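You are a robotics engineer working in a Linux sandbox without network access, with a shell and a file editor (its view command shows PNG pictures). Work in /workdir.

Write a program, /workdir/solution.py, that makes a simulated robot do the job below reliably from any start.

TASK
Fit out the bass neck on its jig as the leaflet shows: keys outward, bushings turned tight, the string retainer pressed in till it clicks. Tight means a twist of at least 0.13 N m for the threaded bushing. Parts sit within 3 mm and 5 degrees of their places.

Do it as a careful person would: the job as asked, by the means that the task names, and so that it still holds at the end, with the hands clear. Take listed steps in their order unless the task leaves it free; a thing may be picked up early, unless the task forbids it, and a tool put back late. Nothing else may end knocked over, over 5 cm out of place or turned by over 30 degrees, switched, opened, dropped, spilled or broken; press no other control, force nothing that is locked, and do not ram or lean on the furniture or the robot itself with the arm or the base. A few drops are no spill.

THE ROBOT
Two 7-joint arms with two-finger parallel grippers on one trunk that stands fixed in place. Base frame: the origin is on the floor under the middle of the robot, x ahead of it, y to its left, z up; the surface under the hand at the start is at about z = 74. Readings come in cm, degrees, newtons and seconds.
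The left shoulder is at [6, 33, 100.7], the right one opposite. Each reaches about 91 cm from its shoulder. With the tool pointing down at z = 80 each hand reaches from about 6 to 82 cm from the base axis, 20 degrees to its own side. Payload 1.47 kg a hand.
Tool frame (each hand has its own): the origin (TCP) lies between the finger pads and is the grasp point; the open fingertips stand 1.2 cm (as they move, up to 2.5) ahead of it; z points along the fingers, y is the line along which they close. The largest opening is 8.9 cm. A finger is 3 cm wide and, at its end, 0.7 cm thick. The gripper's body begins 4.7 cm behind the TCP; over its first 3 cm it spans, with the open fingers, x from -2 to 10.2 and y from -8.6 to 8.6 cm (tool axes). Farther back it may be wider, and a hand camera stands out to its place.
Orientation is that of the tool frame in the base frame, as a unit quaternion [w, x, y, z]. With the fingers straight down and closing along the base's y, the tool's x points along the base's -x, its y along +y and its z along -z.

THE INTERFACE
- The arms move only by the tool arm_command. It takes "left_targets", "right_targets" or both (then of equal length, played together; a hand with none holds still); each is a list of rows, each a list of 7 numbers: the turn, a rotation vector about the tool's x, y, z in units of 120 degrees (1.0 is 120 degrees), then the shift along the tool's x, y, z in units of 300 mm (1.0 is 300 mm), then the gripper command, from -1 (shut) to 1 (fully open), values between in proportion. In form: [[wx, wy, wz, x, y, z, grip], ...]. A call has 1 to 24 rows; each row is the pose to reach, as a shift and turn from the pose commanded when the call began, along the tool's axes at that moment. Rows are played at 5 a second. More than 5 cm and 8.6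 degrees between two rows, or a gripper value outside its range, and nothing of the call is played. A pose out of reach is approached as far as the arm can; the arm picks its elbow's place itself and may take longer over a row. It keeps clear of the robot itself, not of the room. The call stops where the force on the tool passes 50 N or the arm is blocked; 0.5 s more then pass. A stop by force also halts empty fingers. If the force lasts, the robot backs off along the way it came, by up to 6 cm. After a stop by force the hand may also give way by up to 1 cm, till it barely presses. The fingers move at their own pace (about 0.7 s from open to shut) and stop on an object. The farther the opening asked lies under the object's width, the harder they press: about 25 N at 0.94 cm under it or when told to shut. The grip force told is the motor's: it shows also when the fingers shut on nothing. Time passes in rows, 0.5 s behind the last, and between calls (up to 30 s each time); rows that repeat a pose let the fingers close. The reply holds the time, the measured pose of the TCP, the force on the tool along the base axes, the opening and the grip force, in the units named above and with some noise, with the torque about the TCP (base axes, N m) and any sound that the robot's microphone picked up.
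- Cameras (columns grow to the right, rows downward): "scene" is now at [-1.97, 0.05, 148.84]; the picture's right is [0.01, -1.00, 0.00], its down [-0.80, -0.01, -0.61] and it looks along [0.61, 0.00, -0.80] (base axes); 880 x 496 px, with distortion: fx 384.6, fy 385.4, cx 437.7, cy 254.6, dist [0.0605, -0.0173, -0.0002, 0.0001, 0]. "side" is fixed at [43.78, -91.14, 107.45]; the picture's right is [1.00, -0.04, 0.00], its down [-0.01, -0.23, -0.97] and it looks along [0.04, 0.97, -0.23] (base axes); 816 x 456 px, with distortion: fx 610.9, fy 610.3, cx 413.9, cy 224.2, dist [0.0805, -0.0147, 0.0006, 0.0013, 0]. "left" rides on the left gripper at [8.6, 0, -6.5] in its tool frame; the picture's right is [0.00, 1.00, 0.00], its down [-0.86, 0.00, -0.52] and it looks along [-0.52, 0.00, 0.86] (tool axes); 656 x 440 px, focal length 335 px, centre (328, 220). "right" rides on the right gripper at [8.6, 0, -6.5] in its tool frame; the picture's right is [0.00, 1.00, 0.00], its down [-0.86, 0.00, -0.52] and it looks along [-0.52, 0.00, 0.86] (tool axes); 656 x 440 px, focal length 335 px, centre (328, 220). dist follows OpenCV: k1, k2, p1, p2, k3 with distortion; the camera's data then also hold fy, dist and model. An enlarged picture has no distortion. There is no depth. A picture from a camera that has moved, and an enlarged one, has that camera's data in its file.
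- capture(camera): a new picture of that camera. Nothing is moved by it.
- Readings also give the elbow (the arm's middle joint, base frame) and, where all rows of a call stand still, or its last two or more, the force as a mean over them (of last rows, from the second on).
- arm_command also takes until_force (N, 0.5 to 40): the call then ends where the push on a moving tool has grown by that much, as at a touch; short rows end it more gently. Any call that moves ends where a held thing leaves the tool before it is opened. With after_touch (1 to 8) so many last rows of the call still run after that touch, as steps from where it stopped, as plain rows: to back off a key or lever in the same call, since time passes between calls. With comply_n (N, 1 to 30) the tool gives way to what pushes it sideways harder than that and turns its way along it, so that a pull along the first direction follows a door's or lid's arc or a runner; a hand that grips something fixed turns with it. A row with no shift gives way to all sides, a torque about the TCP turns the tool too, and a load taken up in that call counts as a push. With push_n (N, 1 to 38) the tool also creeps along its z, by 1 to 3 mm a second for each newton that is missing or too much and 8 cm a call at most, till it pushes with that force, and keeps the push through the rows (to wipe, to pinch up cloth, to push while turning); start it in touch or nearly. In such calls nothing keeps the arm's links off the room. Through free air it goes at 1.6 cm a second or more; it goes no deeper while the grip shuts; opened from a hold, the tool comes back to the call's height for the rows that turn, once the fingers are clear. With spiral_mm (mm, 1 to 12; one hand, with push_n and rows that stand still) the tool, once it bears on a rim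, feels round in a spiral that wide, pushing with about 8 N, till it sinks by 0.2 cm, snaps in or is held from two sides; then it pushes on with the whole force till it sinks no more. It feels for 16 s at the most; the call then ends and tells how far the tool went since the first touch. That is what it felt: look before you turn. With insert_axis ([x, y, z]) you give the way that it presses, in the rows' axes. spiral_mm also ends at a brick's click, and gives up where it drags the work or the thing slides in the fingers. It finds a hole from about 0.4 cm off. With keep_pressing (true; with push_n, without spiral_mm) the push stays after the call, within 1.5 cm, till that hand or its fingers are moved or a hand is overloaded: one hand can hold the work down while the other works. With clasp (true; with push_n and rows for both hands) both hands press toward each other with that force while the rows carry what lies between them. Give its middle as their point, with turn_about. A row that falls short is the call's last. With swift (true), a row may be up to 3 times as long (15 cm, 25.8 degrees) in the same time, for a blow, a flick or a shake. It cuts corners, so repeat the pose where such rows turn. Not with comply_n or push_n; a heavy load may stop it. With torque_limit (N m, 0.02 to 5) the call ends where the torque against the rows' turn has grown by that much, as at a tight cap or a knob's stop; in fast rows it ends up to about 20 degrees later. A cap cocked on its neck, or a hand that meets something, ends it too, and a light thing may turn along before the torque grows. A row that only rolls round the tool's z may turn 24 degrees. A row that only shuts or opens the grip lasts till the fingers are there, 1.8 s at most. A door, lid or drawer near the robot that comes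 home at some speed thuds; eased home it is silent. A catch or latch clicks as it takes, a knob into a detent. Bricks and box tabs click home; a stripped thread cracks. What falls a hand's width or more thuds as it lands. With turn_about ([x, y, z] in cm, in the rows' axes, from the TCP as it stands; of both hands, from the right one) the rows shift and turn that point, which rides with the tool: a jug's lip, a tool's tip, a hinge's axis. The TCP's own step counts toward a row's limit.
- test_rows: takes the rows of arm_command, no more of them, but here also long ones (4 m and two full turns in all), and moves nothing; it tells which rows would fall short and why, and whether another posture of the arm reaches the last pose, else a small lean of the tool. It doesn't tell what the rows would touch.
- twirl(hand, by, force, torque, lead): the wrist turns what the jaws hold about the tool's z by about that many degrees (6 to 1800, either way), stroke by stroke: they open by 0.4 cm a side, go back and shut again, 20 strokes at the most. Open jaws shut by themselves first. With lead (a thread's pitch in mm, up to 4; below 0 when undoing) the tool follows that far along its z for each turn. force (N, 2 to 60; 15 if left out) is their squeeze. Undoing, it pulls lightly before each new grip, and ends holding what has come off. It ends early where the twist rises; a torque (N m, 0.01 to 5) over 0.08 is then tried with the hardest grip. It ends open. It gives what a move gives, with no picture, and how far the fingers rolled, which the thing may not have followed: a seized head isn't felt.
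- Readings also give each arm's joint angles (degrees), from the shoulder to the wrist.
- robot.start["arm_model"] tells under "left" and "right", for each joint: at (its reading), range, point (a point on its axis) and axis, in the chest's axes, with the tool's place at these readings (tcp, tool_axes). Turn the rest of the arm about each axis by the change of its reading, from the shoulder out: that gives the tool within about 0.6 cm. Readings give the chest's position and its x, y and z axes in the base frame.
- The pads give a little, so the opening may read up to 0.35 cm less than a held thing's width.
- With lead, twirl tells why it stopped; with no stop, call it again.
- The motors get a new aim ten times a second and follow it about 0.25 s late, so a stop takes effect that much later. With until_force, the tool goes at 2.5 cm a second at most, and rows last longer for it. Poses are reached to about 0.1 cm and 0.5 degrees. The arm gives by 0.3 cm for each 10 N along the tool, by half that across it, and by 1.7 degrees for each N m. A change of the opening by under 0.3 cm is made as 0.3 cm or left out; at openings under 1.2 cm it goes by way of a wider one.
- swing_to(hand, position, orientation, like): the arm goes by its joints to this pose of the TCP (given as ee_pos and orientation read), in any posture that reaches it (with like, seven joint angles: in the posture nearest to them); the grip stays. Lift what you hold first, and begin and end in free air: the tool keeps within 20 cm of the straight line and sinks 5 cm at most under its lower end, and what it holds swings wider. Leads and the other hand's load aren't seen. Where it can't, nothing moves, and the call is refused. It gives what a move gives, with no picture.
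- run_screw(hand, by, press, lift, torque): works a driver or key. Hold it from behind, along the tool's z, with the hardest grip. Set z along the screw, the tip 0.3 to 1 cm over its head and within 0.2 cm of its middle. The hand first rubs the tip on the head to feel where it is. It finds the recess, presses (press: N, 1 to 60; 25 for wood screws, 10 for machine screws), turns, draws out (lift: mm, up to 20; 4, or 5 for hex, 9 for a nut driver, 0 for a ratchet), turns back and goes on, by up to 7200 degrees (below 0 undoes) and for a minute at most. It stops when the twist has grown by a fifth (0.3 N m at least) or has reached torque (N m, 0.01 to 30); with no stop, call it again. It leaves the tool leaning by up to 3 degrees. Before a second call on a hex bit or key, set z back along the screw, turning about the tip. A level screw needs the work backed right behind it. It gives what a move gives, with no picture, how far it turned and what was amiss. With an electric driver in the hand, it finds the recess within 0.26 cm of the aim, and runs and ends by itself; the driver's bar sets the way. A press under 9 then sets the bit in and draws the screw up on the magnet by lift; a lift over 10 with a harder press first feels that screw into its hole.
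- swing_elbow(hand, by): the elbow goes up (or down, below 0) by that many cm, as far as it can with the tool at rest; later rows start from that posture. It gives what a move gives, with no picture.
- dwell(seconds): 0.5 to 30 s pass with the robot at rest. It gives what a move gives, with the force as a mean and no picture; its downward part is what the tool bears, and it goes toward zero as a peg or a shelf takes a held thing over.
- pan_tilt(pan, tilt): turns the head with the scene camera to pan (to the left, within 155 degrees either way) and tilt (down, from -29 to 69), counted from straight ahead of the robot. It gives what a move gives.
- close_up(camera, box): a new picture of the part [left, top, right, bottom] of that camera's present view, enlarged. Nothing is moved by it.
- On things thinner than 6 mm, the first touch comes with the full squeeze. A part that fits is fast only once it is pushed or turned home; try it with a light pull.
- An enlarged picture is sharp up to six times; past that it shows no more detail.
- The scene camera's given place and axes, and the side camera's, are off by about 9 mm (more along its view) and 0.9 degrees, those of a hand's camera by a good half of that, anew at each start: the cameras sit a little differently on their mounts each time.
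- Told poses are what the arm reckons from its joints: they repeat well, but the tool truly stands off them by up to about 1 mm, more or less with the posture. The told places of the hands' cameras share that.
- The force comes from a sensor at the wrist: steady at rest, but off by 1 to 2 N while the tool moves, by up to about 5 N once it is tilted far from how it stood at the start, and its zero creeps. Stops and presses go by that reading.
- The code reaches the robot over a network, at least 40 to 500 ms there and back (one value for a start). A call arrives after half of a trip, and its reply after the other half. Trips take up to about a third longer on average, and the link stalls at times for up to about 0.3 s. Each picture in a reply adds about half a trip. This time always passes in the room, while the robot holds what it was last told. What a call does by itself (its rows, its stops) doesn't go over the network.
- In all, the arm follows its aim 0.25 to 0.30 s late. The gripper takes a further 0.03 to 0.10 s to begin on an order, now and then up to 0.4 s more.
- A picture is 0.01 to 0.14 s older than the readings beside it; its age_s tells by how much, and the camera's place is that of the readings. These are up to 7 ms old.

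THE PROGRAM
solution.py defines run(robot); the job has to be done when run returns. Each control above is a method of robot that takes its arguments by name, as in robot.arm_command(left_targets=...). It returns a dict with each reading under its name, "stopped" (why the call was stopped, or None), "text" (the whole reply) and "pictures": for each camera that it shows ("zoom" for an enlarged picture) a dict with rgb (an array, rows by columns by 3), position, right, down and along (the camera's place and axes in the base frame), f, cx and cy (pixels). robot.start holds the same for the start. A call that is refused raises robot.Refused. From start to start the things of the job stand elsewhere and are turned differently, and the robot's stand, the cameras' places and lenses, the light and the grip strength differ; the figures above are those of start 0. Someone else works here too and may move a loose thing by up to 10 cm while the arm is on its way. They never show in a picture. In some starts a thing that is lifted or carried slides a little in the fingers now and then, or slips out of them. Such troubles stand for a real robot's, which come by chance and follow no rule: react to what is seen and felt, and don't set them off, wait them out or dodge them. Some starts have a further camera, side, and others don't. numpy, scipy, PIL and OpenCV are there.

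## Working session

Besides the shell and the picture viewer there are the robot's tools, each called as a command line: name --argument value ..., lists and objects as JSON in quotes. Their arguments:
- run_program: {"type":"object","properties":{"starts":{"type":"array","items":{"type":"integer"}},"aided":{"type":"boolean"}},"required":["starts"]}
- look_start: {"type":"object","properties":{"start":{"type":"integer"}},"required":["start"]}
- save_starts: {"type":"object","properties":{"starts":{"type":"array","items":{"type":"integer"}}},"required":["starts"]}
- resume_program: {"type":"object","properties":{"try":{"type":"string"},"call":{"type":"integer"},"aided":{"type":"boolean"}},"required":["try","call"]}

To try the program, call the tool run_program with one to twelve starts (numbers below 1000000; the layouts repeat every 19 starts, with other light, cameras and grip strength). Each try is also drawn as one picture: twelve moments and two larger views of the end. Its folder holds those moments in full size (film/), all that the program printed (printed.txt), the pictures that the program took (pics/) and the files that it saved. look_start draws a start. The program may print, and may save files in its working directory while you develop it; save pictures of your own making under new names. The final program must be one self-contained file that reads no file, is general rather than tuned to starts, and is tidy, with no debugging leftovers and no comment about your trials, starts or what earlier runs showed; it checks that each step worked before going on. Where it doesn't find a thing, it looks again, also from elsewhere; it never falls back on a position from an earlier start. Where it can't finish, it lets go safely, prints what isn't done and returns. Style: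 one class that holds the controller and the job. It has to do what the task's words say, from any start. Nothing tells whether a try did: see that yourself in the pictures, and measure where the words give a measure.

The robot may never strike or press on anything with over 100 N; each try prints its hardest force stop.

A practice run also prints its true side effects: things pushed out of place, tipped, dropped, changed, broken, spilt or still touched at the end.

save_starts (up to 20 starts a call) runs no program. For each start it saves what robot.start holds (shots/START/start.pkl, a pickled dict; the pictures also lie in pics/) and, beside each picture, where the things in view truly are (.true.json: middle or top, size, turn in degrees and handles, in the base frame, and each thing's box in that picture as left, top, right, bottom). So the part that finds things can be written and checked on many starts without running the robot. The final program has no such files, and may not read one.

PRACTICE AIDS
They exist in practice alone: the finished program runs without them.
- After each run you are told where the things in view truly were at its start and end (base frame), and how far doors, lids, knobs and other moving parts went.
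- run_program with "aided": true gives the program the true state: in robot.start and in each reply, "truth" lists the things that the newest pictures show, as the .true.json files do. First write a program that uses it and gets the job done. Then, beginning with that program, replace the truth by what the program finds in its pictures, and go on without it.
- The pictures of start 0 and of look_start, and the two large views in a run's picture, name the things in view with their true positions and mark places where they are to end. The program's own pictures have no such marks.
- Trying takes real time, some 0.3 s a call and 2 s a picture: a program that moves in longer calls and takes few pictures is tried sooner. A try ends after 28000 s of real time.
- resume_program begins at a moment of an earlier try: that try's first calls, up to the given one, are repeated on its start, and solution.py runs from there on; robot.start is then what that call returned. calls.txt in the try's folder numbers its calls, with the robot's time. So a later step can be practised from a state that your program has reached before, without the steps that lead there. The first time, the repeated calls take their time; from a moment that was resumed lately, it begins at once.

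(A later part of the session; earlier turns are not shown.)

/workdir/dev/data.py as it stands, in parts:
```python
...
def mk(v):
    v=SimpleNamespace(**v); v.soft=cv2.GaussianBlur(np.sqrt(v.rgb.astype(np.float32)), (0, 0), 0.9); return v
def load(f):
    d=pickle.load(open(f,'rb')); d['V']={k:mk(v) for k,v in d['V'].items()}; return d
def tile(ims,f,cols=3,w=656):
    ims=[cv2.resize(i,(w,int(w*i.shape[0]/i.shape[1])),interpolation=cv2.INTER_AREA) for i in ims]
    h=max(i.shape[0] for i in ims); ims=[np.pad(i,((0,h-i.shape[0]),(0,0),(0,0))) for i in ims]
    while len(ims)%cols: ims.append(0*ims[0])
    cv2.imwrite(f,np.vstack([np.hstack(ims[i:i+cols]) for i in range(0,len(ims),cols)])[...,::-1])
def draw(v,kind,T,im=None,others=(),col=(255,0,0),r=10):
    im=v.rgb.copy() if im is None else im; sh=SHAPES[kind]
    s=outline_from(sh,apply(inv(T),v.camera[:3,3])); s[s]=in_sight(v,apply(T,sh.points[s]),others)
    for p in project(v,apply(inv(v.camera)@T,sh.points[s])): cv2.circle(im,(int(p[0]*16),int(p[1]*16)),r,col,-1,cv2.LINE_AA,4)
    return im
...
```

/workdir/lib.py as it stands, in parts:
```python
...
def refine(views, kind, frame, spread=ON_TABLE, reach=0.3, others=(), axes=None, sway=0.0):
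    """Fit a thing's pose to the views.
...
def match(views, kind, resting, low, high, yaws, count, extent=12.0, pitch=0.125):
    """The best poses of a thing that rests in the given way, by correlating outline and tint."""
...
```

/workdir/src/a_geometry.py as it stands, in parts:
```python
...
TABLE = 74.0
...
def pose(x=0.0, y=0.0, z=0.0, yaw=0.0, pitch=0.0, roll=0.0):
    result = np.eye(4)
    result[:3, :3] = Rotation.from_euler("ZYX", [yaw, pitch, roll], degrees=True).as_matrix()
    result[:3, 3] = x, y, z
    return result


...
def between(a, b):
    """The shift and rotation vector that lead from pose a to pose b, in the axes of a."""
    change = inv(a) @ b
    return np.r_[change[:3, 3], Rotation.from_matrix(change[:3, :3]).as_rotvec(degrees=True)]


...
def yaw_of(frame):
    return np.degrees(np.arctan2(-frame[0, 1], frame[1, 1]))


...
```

```bash
cd /workdir; cat src/f_handling.py src/g_job.py
```

```text
    # -------------------------------------------------------------------------- planning

    def obstacles(self, *left_out):
        """Points on all known things, and on a fence round the work area that stands for the rest."""
        (left, near, _), (right, far, _) = WORK_AREA
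        rails = [np.linspace(a, b, 60) for z in (3, 6, 9) for a, b in (
            ((left - 5, near, z), (left - 5, far, z)), ((right + 5, near, z), (right + 5, far, z)),
            ((left, far + z / 2, z), (right, far + z / 2, z)))]
        return np.vstack([apply(self.jig["left"], np.vstack(rails)),
                          *(points_of(thing) for thing in self.things if not any(thing is each for each in left_out))])

    def wrist_roll(self, hand, tool):
        """The last joint's angle at a pose; None unless the hand also reaches the free air above it."""
        for target in (at_height(tool, TABLE + FREE_AIR), tool):
            joints = self.posture(hand, target)
            if joints is None or abs(joints[6]) > 150:
                return None
        return joints[6]

    def choose_grasp(self, hands, thing, uses, goals=(), frame=None):
        """The best grasp with which a hand can take the thing and bring it to one of the goals, if any.

        The thing lies at the frame if one is given. The grasp names its hand and its goal; it is
        None where there is no way. A grasp that has failed counts for less, and is left out after twice.
        """
        frame = thing.pose if frame is None else frame
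        obstacles, own = self.obstacles(thing), apply(frame, SHAPES[thing.kind].points)
        floor = TABLE + off_table(thing.kind, frame)
        options = [(grasp.cost + slant(frame @ grasp.hold), grasp) for grasp in GRASPS[thing.kind] if grasp.use in uses]
        best, least = None, np.inf
        for cost, grasp in sorted(options, key=lambda option: option[0]):
            if cost >= least:
                break
            tool = frame @ grasp.hold
            ends = [goal for goal in goals or [frame] if slant(goal @ grasp.hold) < np.inf]
            room = clearance(tool, grasp.opening, obstacles, floor) if ends else 0
            grazes = (clearance(moved(tool, z=z), grasp.opening, own, floor) < 0.06 for z in (0, 0.7, 1.4))
            if room < 0.08 or grasp.width and any(grazes):
                continue
            if "move" in uses:
                ends = [goal for goal in ends if clearance(goal @ grasp.hold, grasp.opening, obstacles, TABLE) > 0.08]
            for rank, hand in enumerate(hands):
                failures = sum(hand == other and norm(between(tool, each) * [1, 1, 1, 0.05, 0.05, 0.05]) < 1
                               for other, each in self.tried)
                extra = rank / 2 + 4 * max(0, 0.6 - room) + (1.5 * failures if failures < 2 else np.inf)
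                first = self.wrist_roll(hand, tool) if ends and cost + extra < least else None
                for goal in [] if first is None else ends:
                    last = self.wrist_roll(hand, goal @ grasp.hold)
                    total = np.inf if last is None else cost + extra + abs(last - first) / 150 + abs(last) / 500
                    if total < least:
                        best, least = SimpleNamespace(**vars(grasp), hand=hand, goal=goal, total=total), total
        return best

    def free_places(self, thing):
        """Groups of poses on the open bench where the thing could rest; the best first."""
        obstacles = KDTree(np.r_[self.obstacles(thing), seated_heads(self.jig["left"])][:, :2])

        def is_free(place):
            return obstacles.query(apply(place, SHAPES[thing.kind].points)[:, :2])[0].min() > 0.6

        if thing.kind == "neck":
            spots = [(-14, 0), (-16, 0), *product((13.5, 15, 17), (0, -4, -8))]
            places = [self.jig["left"] @ pose(along, across, 0, turn) for across, turn in spots for along in (0, 5, -5)]
            return [[place] for place in filter(is_free, places)]
        places = [self.on_jig(along, across)[:2] for along in range(0, 30, 2) for across in (-15, -13, -11, -9, 9, 11)]
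        needed = 7 if thing.kind == "head" else 4.5
        places.sort(key=lambda place: abs(place[1] - 2) / 30 + place[0] / 60 - min(obstacles.query(place)[0], needed))
        spins = [pose(yaw=spin) for spin in range(0, 360, LOOSE[thing.kind].symmetry)]
        restings = [max((resting @ spin for spin in spins), key=lambda each: each[2, :3] @ thing.pose[2, :3])
                    for resting in LOOSE[thing.kind].restings]
        restings.append(settled(thing.kind, moved(thing.pose, *-thing.pose[:3, 3])))
        return [list(filter(is_free, (pose(*place, 0, turn) @ resting for turn in range(0, 360, 45))))
                for resting in restings for place in places[:6:2]]

    def direct_grasp(self, thing, goals, frame=None):
        """A grasp to fit the thing at one of the goals or, where it is overturned, to hand it over."""
        frame = thing.pose if frame is None else frame
        if tilt_of(frame) > 45:
            return self.choose_grasp(["right"], thing, ["give"], frame=frame)
        return self.choose_grasp(HANDS if thing.kind == "neck" else ["left"], thing, ["fit"], goals, frame)

    def moving_grasp(self, thing, goals):
        """A grasp to set the thing down in the open, if possible so that a direct grasp can follow."""
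        for anyhow, group in product((False, True), self.free_places(thing)):
            places = [place for place in group if anyhow or self.direct_grasp(thing, goals, place)]
            grasp = places and self.choose_grasp(HANDS, thing, ["fit", "give", "move"], places)
            if grasp:
                grasp.use = "move"
                return grasp
        self.tried.clear()
        raise RuntimeError(f"neither hand can get at the {thing.kind}")

    def dragging_grasp(self, neck, goals):
        """A way to draw one end of the neck nearer, so that it turns about the other end and can be gripped."""
        jig, obstacles = KDTree(points_of(self.fitted["jig"])[:, :2]), self.obstacles(neck)
        ranked = []
        for use, pivot, sense in (("drag heel", 0, 1), ("drag headstock", CRADLE, -1)):
            for turn in np.arange(2, 22, 2) * sense * np.sign(neck.pose[1, 0]):
                place = neck.pose @ pose(pivot, 0, 0, turn) @ pose(-pivot)
                points = apply(place, SHAPES["neck"].points)
                if jig.query(points[:, :2])[0].min() < 1.2 or norm(way_out(points, obstacles)) > 1:
                    break
                grasp = self.direct_grasp(neck, goals, place)
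                ranked.append((grasp.total if grasp else points[:, 0].mean(), use, place))
        for _, use, place in sorted(ranked, key=lambda each: each[0]):
            if grasp := self.choose_grasp(HANDS, neck, [use], [place]):
                return grasp
        self.tried.clear()
        raise RuntimeError("the neck is out of reach")

    # -------------------------------------------------------------------------- handling

    def take(self, thing, plan):
        """Look at a thing, grip it as the plan then says and lift it clear. Returns the grasp."""
        hand = "left"
        with suppress(RuntimeError):
            hand = plan().hand
        self.inspect(hand, thing)
        grasp, others = plan(), self.screens(thing)
        hand, tool = grasp.hand, thing.pose @ grasp.hold
        self.tried.append((hand, tool))
        self.opening[hand] = grasp.opening
        self.travel(hand, moved(tool, z=4))
        view = self.look(hand, apply(tool, [0, 0, 2]), LOOSE[thing.kind].span)
        fit = refine([view], thing.kind, thing.pose, (0.3, 0.3, 0, 0, 0, 3), 0.25, others)
        if fit.support < 0.45:
            raise RuntimeError(f"the {thing.kind} has moved")
        thing.pose = fit.pose
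        if not self.move(hand, thing.pose @ grasp.hold, until_force=5):
            raise RuntimeError(f"the fingers met something over the {thing.kind}")
        self.grip(hand, 0)
        shift, origin = np.zeros(2), []
        if not off_table(thing.kind, thing.pose):
            shift = way_out(points_of(thing), self.obstacles(thing))
            origin = [moved(thing.pose, *shift)]
        self.held[hand] = SimpleNamespace(thing=thing, width=grasp.width, pose=inv(grasp.hold), origin=origin)
        self.check_hold(hand)
        start = self.aim[hand]
        sideways = [moved(start, z=0.15), moved(start, *shift, 0.15)] if shift.any() else []
        self.move(hand, *sideways, moved(start, *shift, 1.2), pace=1)
        self.check_hold(hand)
        self.tried.pop()
        self.ruled_out.clear()
        return grasp

    def check_hold(self, hand):
        held = self.held[hand]
        held.thing.pose = self.tool(hand) @ held.pose
        if not -0.3 < self.width(hand) - held.width < 0.25:
            raise RuntimeError(f"the {held.thing.kind} is not properly in the fingers")

    def sight_held(self, hand):
        """Measure how the held thing sits in the fingers. Returns the view."""
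        self.check_hold(hand)
        held = self.held[hand]
        kind = held.thing.kind
        view = self.look(hand, apply(self.tool(hand), [1, 0, 2.5]), LOOSE[kind].span)
        pads, twist = view.tool @ pose(z=2), 0.05 if kind == "nut" else 2
        fit = refine([view], kind, view.tool @ held.pose, (0.1, 0.1, 0, 0, 0, twist), 0.15, axes=pads)
        slides = [(0, 0)] if fit.support > 0.7 else product((0, -0.7, 0.7), (0, 0.5, 1, 1.5))
        starts = [view.tool @ moved(held.pose, x, 0, z) for x, z in slides]
        slid = best_fit([view], kind, starts, (0.4, 0.1, 0.4, twist, 8, 4 * twist), 0.4, axes=pads)
        if slid.support > fit.support + 0.08 and slid.evidence > fit.evidence:
            fit = slid
        if fit.support < 0.5:
            raise RuntimeError(f"the {kind} has slipped in the fingers")
        held.pose, held.thing.pose = inv(view.tool) @ fit.pose, fit.pose
        return view

    def carry(self, hand, goal):
        """Bring the held thing to a pose, just high enough to clear what lies on the way."""
        held, start = self.held[hand], self.aim[hand]
        target = goal @ inv(held.pose)
        joints, now = self.posture(hand, target), self.state[hand + "_joint angles"]
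        if joints is None:
            raise RuntimeError(f"the {hand} hand cannot bring the {held.thing.kind} to its place")
        turn = SIDE[hand] * (joints[6] - now[6] - joints[0] + now[0])
        turn += wrap(yaw_of(target) - yaw_of(start) - turn)
        shift, lean = target[:3, 3] - start[:3, 3], between(start, pose(yaw=-turn) @ target)[3:]
        count = int(np.ceil(max(norm(shift) / 2.5, (abs(turn) + norm(lean)) / 7, 1)))
        path = []
        for share in np.arange(count + 1) / count:
            frame = pose(yaw=share * turn) @ start @ step([0, 0, 0, *share * lean])
            path.append(moved(frame, *(start[:3, 3] + share * shift - frame[:3, 3])))
        load = np.r_[apply(held.pose, SHAPES[held.thing.kind].points), box_corners(hand_boxes(held.width))]
        obstacles = self.obstacles(held.thing)
        margin = 2.8 if held.thing.kind == "neck" else 1.4
        lifts = [headroom(apply(frame, load), obstacles, margin) for frame in path]
        lifts = [max(lift - 1.5 * max(0, abs(i - k) - 1) for k, lift in enumerate(lifts)) for i in range(len(path))]
        arrived = self.move(hand, *(moved(frame, z=lift) for frame, lift in zip(path, lifts)), target, pace=3)
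        self.check_hold(hand)
        if not arrived or norm(between(self.tool(hand), target)[:3]) > 1:
            raise RuntimeError(f"the {held.thing.kind} was held up on its way")

    def lower(self, hand, goal, start, force=4):
        """Lower the held thing from a height over its goal till it touches. Returns its height then."""
        held = self.held[hand]
        target = goal @ inv(held.pose)
        self.move(hand, moved(target, z=start), pace=1.5)
        self.move(hand, moved(target, z=-0.4), pace=0.25, until_force=force)
        self.check_hold(hand)
        return held.thing.pose[2, 3] - goal[2, 3]

    def release(self, hand, spare=1.0):
        """Open the fingers a little. Returns the thing."""
        held = self.held.pop(hand)
        held.thing.pose = self.tool(hand) @ held.pose
        self.grip(hand, self.width(hand) + spare)
        return held.thing

    def put_down(self, hand, place):
        self.carry(hand, moved(place, z=1.8))
        self.lower(hand, place, 1.5)
        self.release(hand).pose = place
        self.rise(hand)

    def insert(self, hand, goal, rim, entered, force=4, base=None, parallax=0.0):
        """Put the held thing into its seat, trying round about while it lands on the rim.

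        Rim and entered are the thing's heights over the seat when it lies on the rim and when it is
        surely in. The seat's pose is corrected by the sight of the base that bears it, and returned.
        Parallax is how much farther from the camera the tool has to go than the picture tells.
        """
        for offset in [(0, 0), (0, 0), *circle(0.05, count=6), *circle(0.1, count=8)]:
            view, seat = self.sight_held(hand), goal
            if base:
                fit = refine([view], base.kind, base.pose, (0.1, 0.1, 0, 0, 0, 0.2), 0.15, self.screens(base))
                seat = fit.pose @ inv(base.pose) @ goal
            height = self.lower(hand, moved(seat, *offset - parallax * view.tool[:2, 0]), rim + 0.3, force)
            if height < entered:
                return seat
            self.move(hand, moved(self.aim[hand], z=max(0.5, rim + 0.7 - height)), pace=1)
        raise RuntimeError(f"the {self.held[hand].thing.kind} did not go in")

    def press(self, point, force):
        """Press on a point with the shut left fingertips. Returns how far over the point they stay."""
        tool = downward(*point, 180) @ pose(z=-tip_ahead(0))
        if apart(self.aim["left"], tool) > 3:
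            self.travel("left", at_height(tool, TABLE + FREE_AIR))
        self.move("left", at_height(self.aim["left"], max(self.aim["left"][2, 3], tool[2, 3] + 2.5)))
        self.grip("left", 0)
        self.move("left", moved(tool, z=2.5), moved(tool, z=1.0))
        self.send("left", [moved(tool, z=z) for z in np.linspace(1.0, -0.2 - GIVE * force, 24)], until_force=force)
        height = self.tool("left")[2, 3] - tool[2, 3]
        self.move("left", moved(tool, z=3))
        return height

    def move_into_the_open(self, thing, goals=()):
        grasp = self.take(thing, partial(self.moving_grasp, thing, goals))
        self.put_down(grasp.hand, grasp.goal)

    def clear_away(self, kind, frames, *kept):
        """Move the small loose things into the open that are in the way of a thing at these poses."""
        space = KDTree(np.vstack([apply(frame, SHAPES[kind].points) for frame in frames])[:, :2])
        for thing in self.things:
            small = thing.kind in GRASPS and thing.kind != "neck"
            loose = not (thing.fixed or any(thing is each for each in kept))
            if small and loose and space.query(points_of(thing)[:, :2])[0].min() < 1:
                self.move_into_the_open(thing)

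    def drag_nearer(self, neck, goals):
        """Press the shut fingertips on a neck that lies too far off to be gripped, and draw it in."""
        grasp = self.dragging_grasp(neck, goals)
        change = between(neck.pose, grasp.goal)
        places = [neck.pose @ step(share * change) for share in np.linspace(0, 1, 17)]
        self.clear_away("neck", places)
        tools = [place @ grasp.hold for place in places]
        self.opening[grasp.hand] = 0
        self.travel(grasp.hand, moved(tools[0], z=1))
        stroke = [tools[0], moved(tools[0], z=-0.8), *(moved(tool, z=-1.5) for tool in tools), moved(tools[-1], z=2)]
        if self.send(grasp.hand, stroke, until_force=35)["stopped"]:
            raise RuntimeError("the neck could not be drawn nearer")
        self.rise(grasp.hand)
        neck.pose = grasp.goal

    def fetch(self, thing, goals):
        """Get a loose thing into a hand that can bring it to one of the goals. Returns the hand and that goal."""
        for _ in range(4):
            grasp = self.take(thing, lambda: self.direct_grasp(thing, goals) or self.moving_grasp(thing, goals))
            if grasp.use == "fit":
                return grasp.hand, grasp.goal
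            if grasp.use == "give":
                self.hand_over()
                hold = inv(self.held["left"].pose)
                return "left", min(goals, key=lambda goal: abs(wrap(yaw_of(goal @ hold) - 175)))
            self.put_down(grasp.hand, grasp.goal)
        raise RuntimeError(f"neither hand can get at the {thing.kind}")

    def hand_over(self):
        """Pass an overturned thing from the right hand to the left hand, which takes it by its top."""
        held = self.held["right"]
        thing, turn = held.thing, angle(-held.pose[:3, 2], [0, 0, 1])
        place = np.clip(self.jig["left"][0, 3] - 10, 45, 56), 0, TABLE + np.interp(turn, [90, 180], [9, 20])
        giving = downward(*place, 90) @ pose(pitch=-turn / 2) @ pose(*-held.pose[:3, 3])
        if thing.pose[1, 3] > 0:
            self.carry("right", moved(thing.pose, *(place - thing.pose[:3, 3])))
        self.carry("right", giving @ held.pose)
        facing = giving @ pose(0, 0, 0, 180, -turn)
        grasp = min((each for each in GRASPS[thing.kind] if each.use == "fit"),
                    key=lambda each: norm(between(facing, thing.pose @ each.hold)[3:]))
        self.grip("left", grasp.width + 1.8)
        self.swing("left", thing.pose @ grasp.hold @ pose(0, 3, -7))
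        views = [self.look("left", thing.pose[:3, 3], LOOSE[thing.kind].span)]
        self.move("left", thing.pose @ grasp.hold @ pose(z=-2.5))
        views.append(self.look("left", thing.pose[:3, 3], LOOSE[thing.kind].span))
        self.check_hold("right")
        fingers = [(self.tool("right"), [box_planes(*box) for box in hand_boxes(held.width)], 0.08)]
        starts = [thing.pose, *(moved(thing.pose, *giving[:3, 2] * slide) for slide in (0.3, 0.6))]
        fit = best_fit(views, thing.kind, starts, (0.3, 0.3, 0.3, 4, 4, 4), 0.4, fingers)
        if fit.support < 0.5 or not self.move("left", fit.pose @ grasp.hold, until_force=4):
            raise RuntimeError(f"the {thing.kind} could not be handed over")
        self.grip("left", 0)
        self.held["left"] = SimpleNamespace(thing=thing, width=grasp.width, pose=inv(grasp.hold), origin=[])
        self.check_hold("left")
        self.release("right", 2)
        self.move("right", self.aim["right"] @ pose(z=-6))
        self.park("right")
        self.sight_held("left")

    def let_go(self):
        """Put down whatever the hands still hold, and raise them."""
        if len(self.held) == 2:
            self.release("left", 2)
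            self.move("left", self.aim["left"] @ pose(z=-6))
        for hand, held in list(self.held.items()):
            held.width = self.width(hand)
            if held.width > 0.2:
                with suppress(RuntimeError):
                    self.park(OTHER[hand])
                    for place in held.origin + sum(self.free_places(held.thing), []):
                        tool = place @ inv(held.pose)
                        if slant(tool) < np.inf and self.wrist_roll(hand, tool) is not None:
                            self.put_down(hand, place)
                            break
            if hand in self.held:
                self.release(hand)
        for hand in HANDS:
            self.rise(hand)

    # --------------------------------------------------------------------------- the job

    def fit_head(self, post):
        """Put a machine head into a pocket, its key pointing away from the jig's middle line."""
        jig = self.fitted["jig"]
        goal = jig.pose @ head_seat(*post)
        head = self.nearest("head", goal @ pose(y=-3))
        self.clear_away("head", [goal], head)
        self.fetch(head, [goal])
        self.carry("left", moved(goal, z=1.4))
        self.insert("left", goal, PLATE_TOP - POCKET_FLOOR, 0.3, base=jig)
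        self.release("left").pose = goal
        return head

    def check_seated(self, *names):
        """Look at fitted things from two sides. One that is out of its seat counts as loose again."""
        things = [self.fitted[name] for name in names]
        point = np.mean([thing.pose[:3, 3] for thing in things], axis=0) + [0, 0, 1]
        span = LOOSE[things[0].kind].span + 6
        views = [self.look_at("left", point, yaw, 16, span) for yaw in (90, 200)]
        for name, thing in zip(names, things):
            fit = refine(views, thing.kind, thing.pose, (0.3, 0.3, 0.3, 5, 5, 5), 0.3, self.screens(thing))
            if fit.support < 0.4 or norm(fit.pose[:3, 3] - thing.pose[:3, 3]) > 0.35 or tilt_of(fit.pose) > 5:
                self.fitted.pop(name).fixed = False
        if not all(name in self.fitted for name in names):
            raise RuntimeError(f"a {things[0].kind} is out of its seat")

    def fit_neck(self):
        """Lower the neck over the posts, with its heel in the cradle."""
        seat = pose(z=NECK_SEAT)
        goals = [self.jig["left"] @ seat]
        neck = self.nearest("neck", goals[0])
        self.inspect("left", neck)
        if off_table("neck", neck.pose) or tilt_of(neck.pose) > 2:
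            self.move_into_the_open(neck, goals)
        elif not self.choose_grasp(HANDS, neck, ["fit", "move"]):
            self.drag_nearer(neck, goals)
        self.check_seated(*(f"head {number}" for number in range(1, 5)))
        hand, _ = self.fetch(neck, goals)
        goal = self.jig[hand] @ seat
        self.sight_held(hand)
        if abs(wrap(yaw_of(neck.pose) - yaw_of(goal))) > 25:
            pivot = apply(goal, [NECK_BALANCE, -5, 6.5])
            for frame in (neck.pose, goal):
                self.held[hand].origin = []
                self.carry(hand, moved(frame, *pivot - apply(frame, [NECK_BALANCE, 0, 0])))
        self.carry(hand, moved(goal, z=6.5))
        self.insert(hand, goal, 4.2, 0.35)
        self.release(hand).pose = goals[0]
        self.rise(hand)
        if self.press(apply(neck.pose, [0, 0, HEADSTOCK_TOP]), 10) > 0.15:
            raise RuntimeError("the neck is not down on the machine heads")
        return neck

    def start_bushing(self, number):
        """Slide a bushing down a post, as far as its thread."""
        head = self.fitted[f"head {number}"]
        seat = head.pose @ pose(z=BODY_TOP + HEADSTOCK_TOP - BARREL)
        bushing = self.nearest("bushing", seat)
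        _, goal = self.fetch(bushing, [seat @ pose(yaw=turn) for turn in range(0, 360, 60)])
        rim = POST_TOP - BODY_TOP - HEADSTOCK_TOP + BARREL
        self.carry("left", moved(goal, z=rim + 0.9))
        goal = self.insert("left", goal, rim, 1.0, 6, head, parallax=0.13)
        self.release("left").pose = at_height(goal, bushing.pose[2, 3])
        return bushing

    def tighten_bushing(self, number):
        """Turn a bushing till it is down on the headstock and a fresh twist no longer moves it."""
        bushing = self.fitted[f"bushing {number}"]
        seat = at_height(bushing.pose, TABLE + NECK_SEAT + HEADSTOCK_TOP - BARREL)

        def on_flats(near_yaw):
            yaw = near_yaw + wrap(yaw_of(bushing.pose) + 30 - near_yaw, 60)
            return downward(*seat[:2, 3], max(seat[2, 3], bushing.pose[2, 3]) + 1.03 + tip_ahead(1.7), yaw)

        if norm(self.aim["left"][:3, 3] - on_flats(180)[:3, 3]) > 1:
            self.opening["left"] = 2.7
            self.travel("left", moved(on_flats(180), z=3))
        stalled = False
        for _ in range(12):
            self.move("left", on_flats(yaw_of(self.aim["left"])), until_force=5)
            stop = self.call("twirl", hand="left", by=1800, force=15, torque=TWIST, lead=0.9)["stopped"]
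            self.aim["left"], self.opening["left"] = self.tool("left"), self.width("left")
            starts = [pose(*moved(seat, z=z)[:3, 3], yaw_of(self.aim["left"]) + turn)
                      for z in (0, 0.4) for turn in (10, 30, 50)]
            fit = best_fit([self.look("left", seat[:3, 3], 6)], "bushing", starts, (0.05, 0.05, 0.5, 0, 0, 10), 0.3,
                           self.screens(bushing))
            if fit.support < 0.5 or stop and fit.pose[2, 3] > seat[2, 3] + 0.2:
                break
            turned = wrap(yaw_of(fit.pose) - yaw_of(bushing.pose), 60)
            bushing.pose = moved(fit.pose, *(seat - fit.pose)[:2, 3])
            if stalled and "twist" in str(stop) and abs(turned) < 1.5:
                return bushing
            stalled = "twist" in str(stop)
        raise RuntimeError("the bushing did not turn down tight")

    def fit_nut(self):
        """Put the nut into its slot and press it down."""
        neck = self.fitted["neck"]
        nut = self.nearest("nut", neck.pose)
        _, goal = self.fetch(nut, [neck.pose @ pose(NUT_SLOT, 0, SLOT_FLOOR, turn) for turn in (0, 180)])
        self.carry("left", moved(goal, z=1.6))
        goal = self.insert("left", goal, FRETBOARD_TOP - SLOT_FLOOR, 0.35, base=neck)
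        self.release("left").pose = goal
        if abs(self.press(apply(goal, [0, 0, 1.2]), 10)) > 0.25:
            raise RuntimeError("the nut is not down in its slot")
        return nut

    def fit_retainer(self):
        """Start the retainer's pin in the small hole and press it till it clicks."""
        neck = self.fitted["neck"]
        retainer = self.nearest("retainer", neck.pose)
        seat = neck.pose @ pose(RETAINER_HOLE, 0, HEADSTOCK_TOP + 0.7)
        _, goal = self.fetch(retainer, [seat @ pose(yaw=turn) for turn in ROUND])
        self.carry("left", moved(goal, z=1.7))
        self.clicked = False
        goal = self.insert("left", goal, 0.9, 0.45, 10, neck)
        self.release("left", 0.6).pose = goal
        for force in (30, 36, 40):
            height = self.press(apply(goal, [0, 0, 0.4]), force)
            if self.clicked and abs(height) < 0.3:
                return retainer
        raise RuntimeError("the retainer did not click")

    def steps(self):
        """The job's steps by name, in the leaflet's order. Each returns the thing that it has dealt with."""
        steps = {"jig": self.find_jig}
        for number, post in enumerate(POSTS, 1):
            steps[f"head {number}"] = partial(self.fit_head, post)
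        steps["neck"] = self.fit_neck
        for number in range(1, 5):
            steps[f"bushing {number}"] = partial(self.start_bushing, number)
            steps[f"tightening {number}"] = partial(self.tighten_bushing, number)
        return {**steps, "nut": self.fit_nut, "retainer": self.fit_retainer}

    def work(self):
        """Do the first step that is not done; after trouble, let go, look round afresh and try again."""
        steps, troubles = self.steps(), Counter()
        while (left := [name for name in steps if name not in self.fitted]) and troubles[left[0]] < TRIES:
            try:
                self.fitted[left[0]] = steps[left[0]]()
                self.fitted[left[0]].fixed = True
            except FAULTS as trouble:
                print(f"{left[0]}: {trouble}")
                troubles[left[0]] += 1
                self.surveyed = False
                with suppress(*FAULTS):
                    self.let_go()
        for hand in HANDS:
            with suppress(RuntimeError):
                self.park(hand)
        print("Not done: " + ", ".join(left) if left else "The neck is fitted out.")


def run(robot):
    NeckFitter(robot).work()
```

```bash
cd /workdir/dev; cat > t_mount.py <<'E'
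from data import *
def fitrun(run, J0, names):
    V=[mk(pickle.load(open(f'../runs/{run}/{n}.pkl','rb'))) for n in names]
    for v in V:
        f=match([v],"jig",pose(z=TABLE),J0[:2,3]-6,J0[:2,3]+6,range(-99,-80,1),1)
        T=f[0][0]; r=refine([v],'jig',T,(1,1,2,3,3,3),0.6)
        r2=refine([v],'jig',r.pose,(1,1,2,3,3,3),0.6)
        print(run, v.camera[:3,3], v.f, 'score %.2f'%f[0][1], T[:3,3], yaw_of(T), '| 6dof', '%.2f %.2f'%(r.support,r2.support), between(J0,r2.pose), r2.pose[:3,3])
    return V
V=fitrun('030_start25',pose(56.3,11,74,-90),['v003','v005','v007','v009','v011'])
tile([draw(v,'jig',pose(56.3,11,74,-90)) for v in V[:4]],'/tmp/a.png',2)
fitrun('030_start26',pose(71.3,16,74,-90),['v003','v005','v007','v009','v011'])
fitrun('030_start24',pose(56.3,16,74,-90),['v003'])
fitrun('030_start19',pose(56.3,16,74,-90),['v003'])
E
python3 t_mount.py; head -30 ../runs/030_start25/log.txt | cut -c1-220; cat ../shots/25/*.true.json 2>/dev/null | head -5; ls ../shots/25 ../shots/25/pics
```

```text
030_start25 [ 52.94  16.92 109.97] 334.6 score 0.59 [57.23 10.93 74.  ] -89.99999999999999 | 6dof 0.98 0.98 [-0.1   0.8   1.42  0.22  0.16  0.49] [57.1  11.1  75.42]
030_start25 [ 44.08  22.03 110.02] 334.6 score 0.48 [56.98 10.06 74.  ] -89.99999999999999 | 6dof 0.77 0.77 [ 0.55  0.07  1.64  0.36 -0.49  0.47] [56.37 10.45 75.64]
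030_start25 [ 67.01  16.92 110.08] 334.6 score 0.58 [56.73 10.81 74.  ] -89.00000000000001 | 6dof 0.85 0.86 [-0.03  0.27  0.34 -8.45  0.57  0.71] [56.57 11.03 74.34]
030_start25 [ 52.94  -5.02 110.01] 334.6 score 0.51 [57.11 11.68 74.  ] -89.00000000000001 | 6dof 0.79 0.87 [-0.25  0.67  1.49  1.21  1.01  0.56] [56.97 11.25 75.49]
030_start25 [ 52.95  35.   110.  ] 334.6 score 0.55 [57.36 10.06 74.  ] -89.99999999999999 | 6dof 0.96 0.96 [-0.04  0.9   1.31  0.22  0.48  0.55] [57.2  11.04 75.31]
030_start26 [ 53.04  16.92 110.04] 334.6 score 0.33 [71.73 15.43 74.  ] -91.0 | 6dof 0.95 0.95 [ 0.58 -0.11  1.72  1.9   0.1  -0.56] [71.19 15.42 75.72]
030_start26 [ 44.    22.05 110.03] 334.6 score 0.45 [72.23 15.81 74.  ] -89.99999999999999 | 6dof 0.95 0.95 [ 0.06 -0.12  1.45  0.26 -0.52 -0.72] [71.18 15.94 75.45]
030_start26 [ 66.99  16.98 110.04] 334.6 score 0.52 [71.23 15.68 74.  ] -89.99999999999999 | 6dof 0.98 0.98 [ 0.38 -0.18  1.64  0.45 -0.55 -0.67] [71.12 15.62 75.64]
030_start26 [ 52.89  -5.   109.95] 334.6 score 0.38 [71.86 16.31 74.  ] -91.0 | 6dof 0.83 0.83 [0.15 0.25 0.8  0.2  1.36 0.07] [71.55 15.85 74.8 ]
030_start26 [ 53.    35.01 110.  ] 334.6 score 0.34 [71.61 14.81 74.  ] -89.99999999999999 | 6dof 0.89 0.89 [ 0.53 -0.29  1.69  0.77 -0.28 -0.67] [71.01 15.47 75.69]
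030_start24 [ 52.98  16.96 110.  ] 334.6 score 0.74 [56.48 16.31 74.  ] -89.00000000000001 | 6dof 0.97 0.97 [-0.28  0.25 -0.01  0.41 -0.32  0.25] [56.55 16.28 73.99]
030_start19 [ 52.99  16.97 110.03] 334.6 score 0.76 [55.98 15.93 74.  ] -89.99999999999999 | 6dof 0.97 0.97 [ 0.04 -0.29 -0.14  0.34 -0.52 -0.09] [56.01 15.96 73.86]
== find_jig () call 0
#1 3s swing<park<travel swing r n=0  [ 31.98 -44.99 101.98] yaw -120.2 tilt 0.3 w 8.87 F [0.2, -0.2, -0.3] q [-24, -38, -1, 142, 0, 77, -84] M [0.02, 0.02, 0.02] 
#2 8s swing<travel<look_from swing l n=0  [48.95 16.95 99.94] yaw 179.9 tilt 31.3 w 8.87 F [-0.3, 0.8, -0.2] q [22, -21, 2, 143, -23, 30, 40] M [-0.09, -0.06, -0.05] 
#4 12s swing<travel<look_from swing l n=0  [ 44.05  26.05 100.01] yaw 90.1 tilt 31.3 w 8.87 F [-0.5, -0.7, -0.1] q [-5, -16, -2, 132, 32, 72, -109] M [0.1, -0.07, 0.03] 
#6 16s swing<travel<look_from swing l n=0  [ 62.99  16.99 100.07] yaw 180.0 tilt 31.1 w 8.87 F [-0.7, 0.8, -0.3] q [9, 4, 9, 118, -20, 30, 32] M [-0.11, -0.12, -0.06] 
#8 19s swing<travel<look_from swing l n=0  [48.96 -5.01 99.98] yaw 179.9 tilt 31.3 w 8.87 F [-0.6, 1.2, -0.3] q [45, 5, 3, 114, -34, 44, 69] M [-0.16, -0.11, -0.09] 
#10 22s swing<travel<look_from swing l n=0  [48.95 35.01 99.98] yaw 179.9 tilt 31.3 w 8.87 F [-0.2, 1.0, -0.2] q [-2, -28, -1, 151, 3, 26, -6] M [-0.14, -0.06, -0.07] 
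jig: the jig was not found
== find_jig () call 11
#12 25s swing<travel<look_from swing l n=0  [ 48.98  16.96 100.02] yaw -179.8 tilt 31.3 w 8.87 F [-0.7, 1.1, -0.1] q [23, -21, 0, 143, -24, 31, 42] M [-0.15, -0.1, -0.08] 
#14 29s swing<travel<look_from swing l n=0  [ 43.97  26.06 100.  ] yaw 90.0 tilt 31.3 w 8.87 F [-0.2, -0.9, 0.1] q [-4, -17, -2, 132, 32, 71, -109] M [0.11, -0.03, 0.01] 
#16 33s swing<travel<look_from swing l n=0  [63.02 17.01 99.99] yaw 179.8 tilt 31.1 w 8.87 F [-0.6, 0.9, -0.3] q [12, 4, 6, 118, -20, 29, 32] M [-0.11, -0.11, -0.07] 
#18 37s swing<travel<look_from swing l n=0  [ 49.07  -4.89 100.01] yaw -179.9 tilt 31.1 w 8.87 F [-0.6, 0.7, -0.5] q [43, 5, 5, 114, -34, 45, 69] M [-0.09, -0.13, -0.05] 
#20 40s swing<travel<look_from swing l n=0  [49.02 34.98 99.98] yaw 180.0 tilt 31.2 w 8.87 F [-0.5, 0.6, -0.2] q [-3, -28, 0, 151, 3, 26, -6] M [-0.08, -0.08, -0.05] 
jig: the jig was not found
== find_jig () call 21
#22 43s swing<travel<look_from swing l n=0  [ 49.01  16.95 100.01] yaw 179.7 tilt 31.0 w 8.87 F [-0.6, 0.7, -0.2] q [23, -21, 0, 143, -23, 31, 41] M [-0.09, -0.07, -0.05] 
#24 48s swing<travel<look_from swing l n=0  [44.05 25.99 99.98] yaw 90.2 tilt 31.2 w 8.87 F [0.0, -0.6, -0.1] q [-4, -16, -2, 132, 32, 71, -109] M [0.08, 0.01, -0.01] 
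#26 52s swing<travel<look_from swing l n=0  [ 63.01  16.96 100.05] yaw -180.0 tilt 31.1 w 8.87 F [-0.8, 1.1, -0.3] q [7, 4, 11, 118, -20, 29, 32] M [-0.14, -0.13, -0.09] 
#28 55s swing<travel<look_from swing l n=0  [48.99 -5.02 99.98] yaw 179.9 tilt 31.2 w 8.87 F [-0.1, 1.0, 0.0] q [44, 5, 4, 114, -34, 44, 69] M [-0.12, -0.01, -0.08] 
#30 58s swing<travel<look_from swing l n=0  [48.92 34.98 99.94] yaw 179.9 tilt 31.1 w 8.87 F [-0.5, 0.8, -0.3] q [-3, -28, 0, 151, 3, 26, -6] M [-0.1, -0.08, -0.06] 
jig: the jig was not found
== find_jig () call 31
#32 61s swing<travel<look_from swing l n=0  [48.94 17.07 99.94] yaw 179.9 tilt 31.0 w 8.87 F [-0.3, 1.3, -0.4] q [24, -21, 0, 143, -24, 31, 41] M [-0.16, -0.07, -0.1] 
#34 65s swing<travel<look_from swing l n=0  [44.01 26.1  99.99] yaw 89.9 tilt 30.9 w 8.87 F [-0.1, -0.7, 0.0] q [-4, -16, -2, 132, 32, 71, -109] M [0.1, -0.01, 0.01] 
#36 70s swing<travel<look_from swing l n=0  [ 62.94  17.02 100.02] yaw 179.9 tilt 31.0 w 8.87 F [-0.2, 0.9, -0.9] q [9, 4, 8, 118, -20, 29, 32] M [-0.12, -0.1, -0.07] 
#38 72s swing<travel<look_from swing l n=0  [48.91 -4.99 99.93] yaw -179.9 tilt 31.1 w 8.87 F [-0.2, 0.8, -0.1] q [42, 5, 6, 114, -34, 44, 69] M [-0.11, -0.03, -0.07] 
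#40 76s swing<travel<look_from swing l n=0  [ 49.04  34.95 100.07] yaw 179.9 tilt 31.2 w 8.87 F [-0.5, 0.8, -0.6] q [-3, -28, 0, 150, 3, 27, -5] M [-0.11, -0.11, -0.06] 
jig: the jig was not found
== find_jig () call 41
../shots/25:
pics
start.pkl

../shots/25/pics:
000_left.json
000_left.png
000_left.true.json
000_right.json
000_right.png
000_right.true.json
000_scene.json
000_scene.png
000_scene.true.json
000_side.json
000_side.png
000_side.true.json
```

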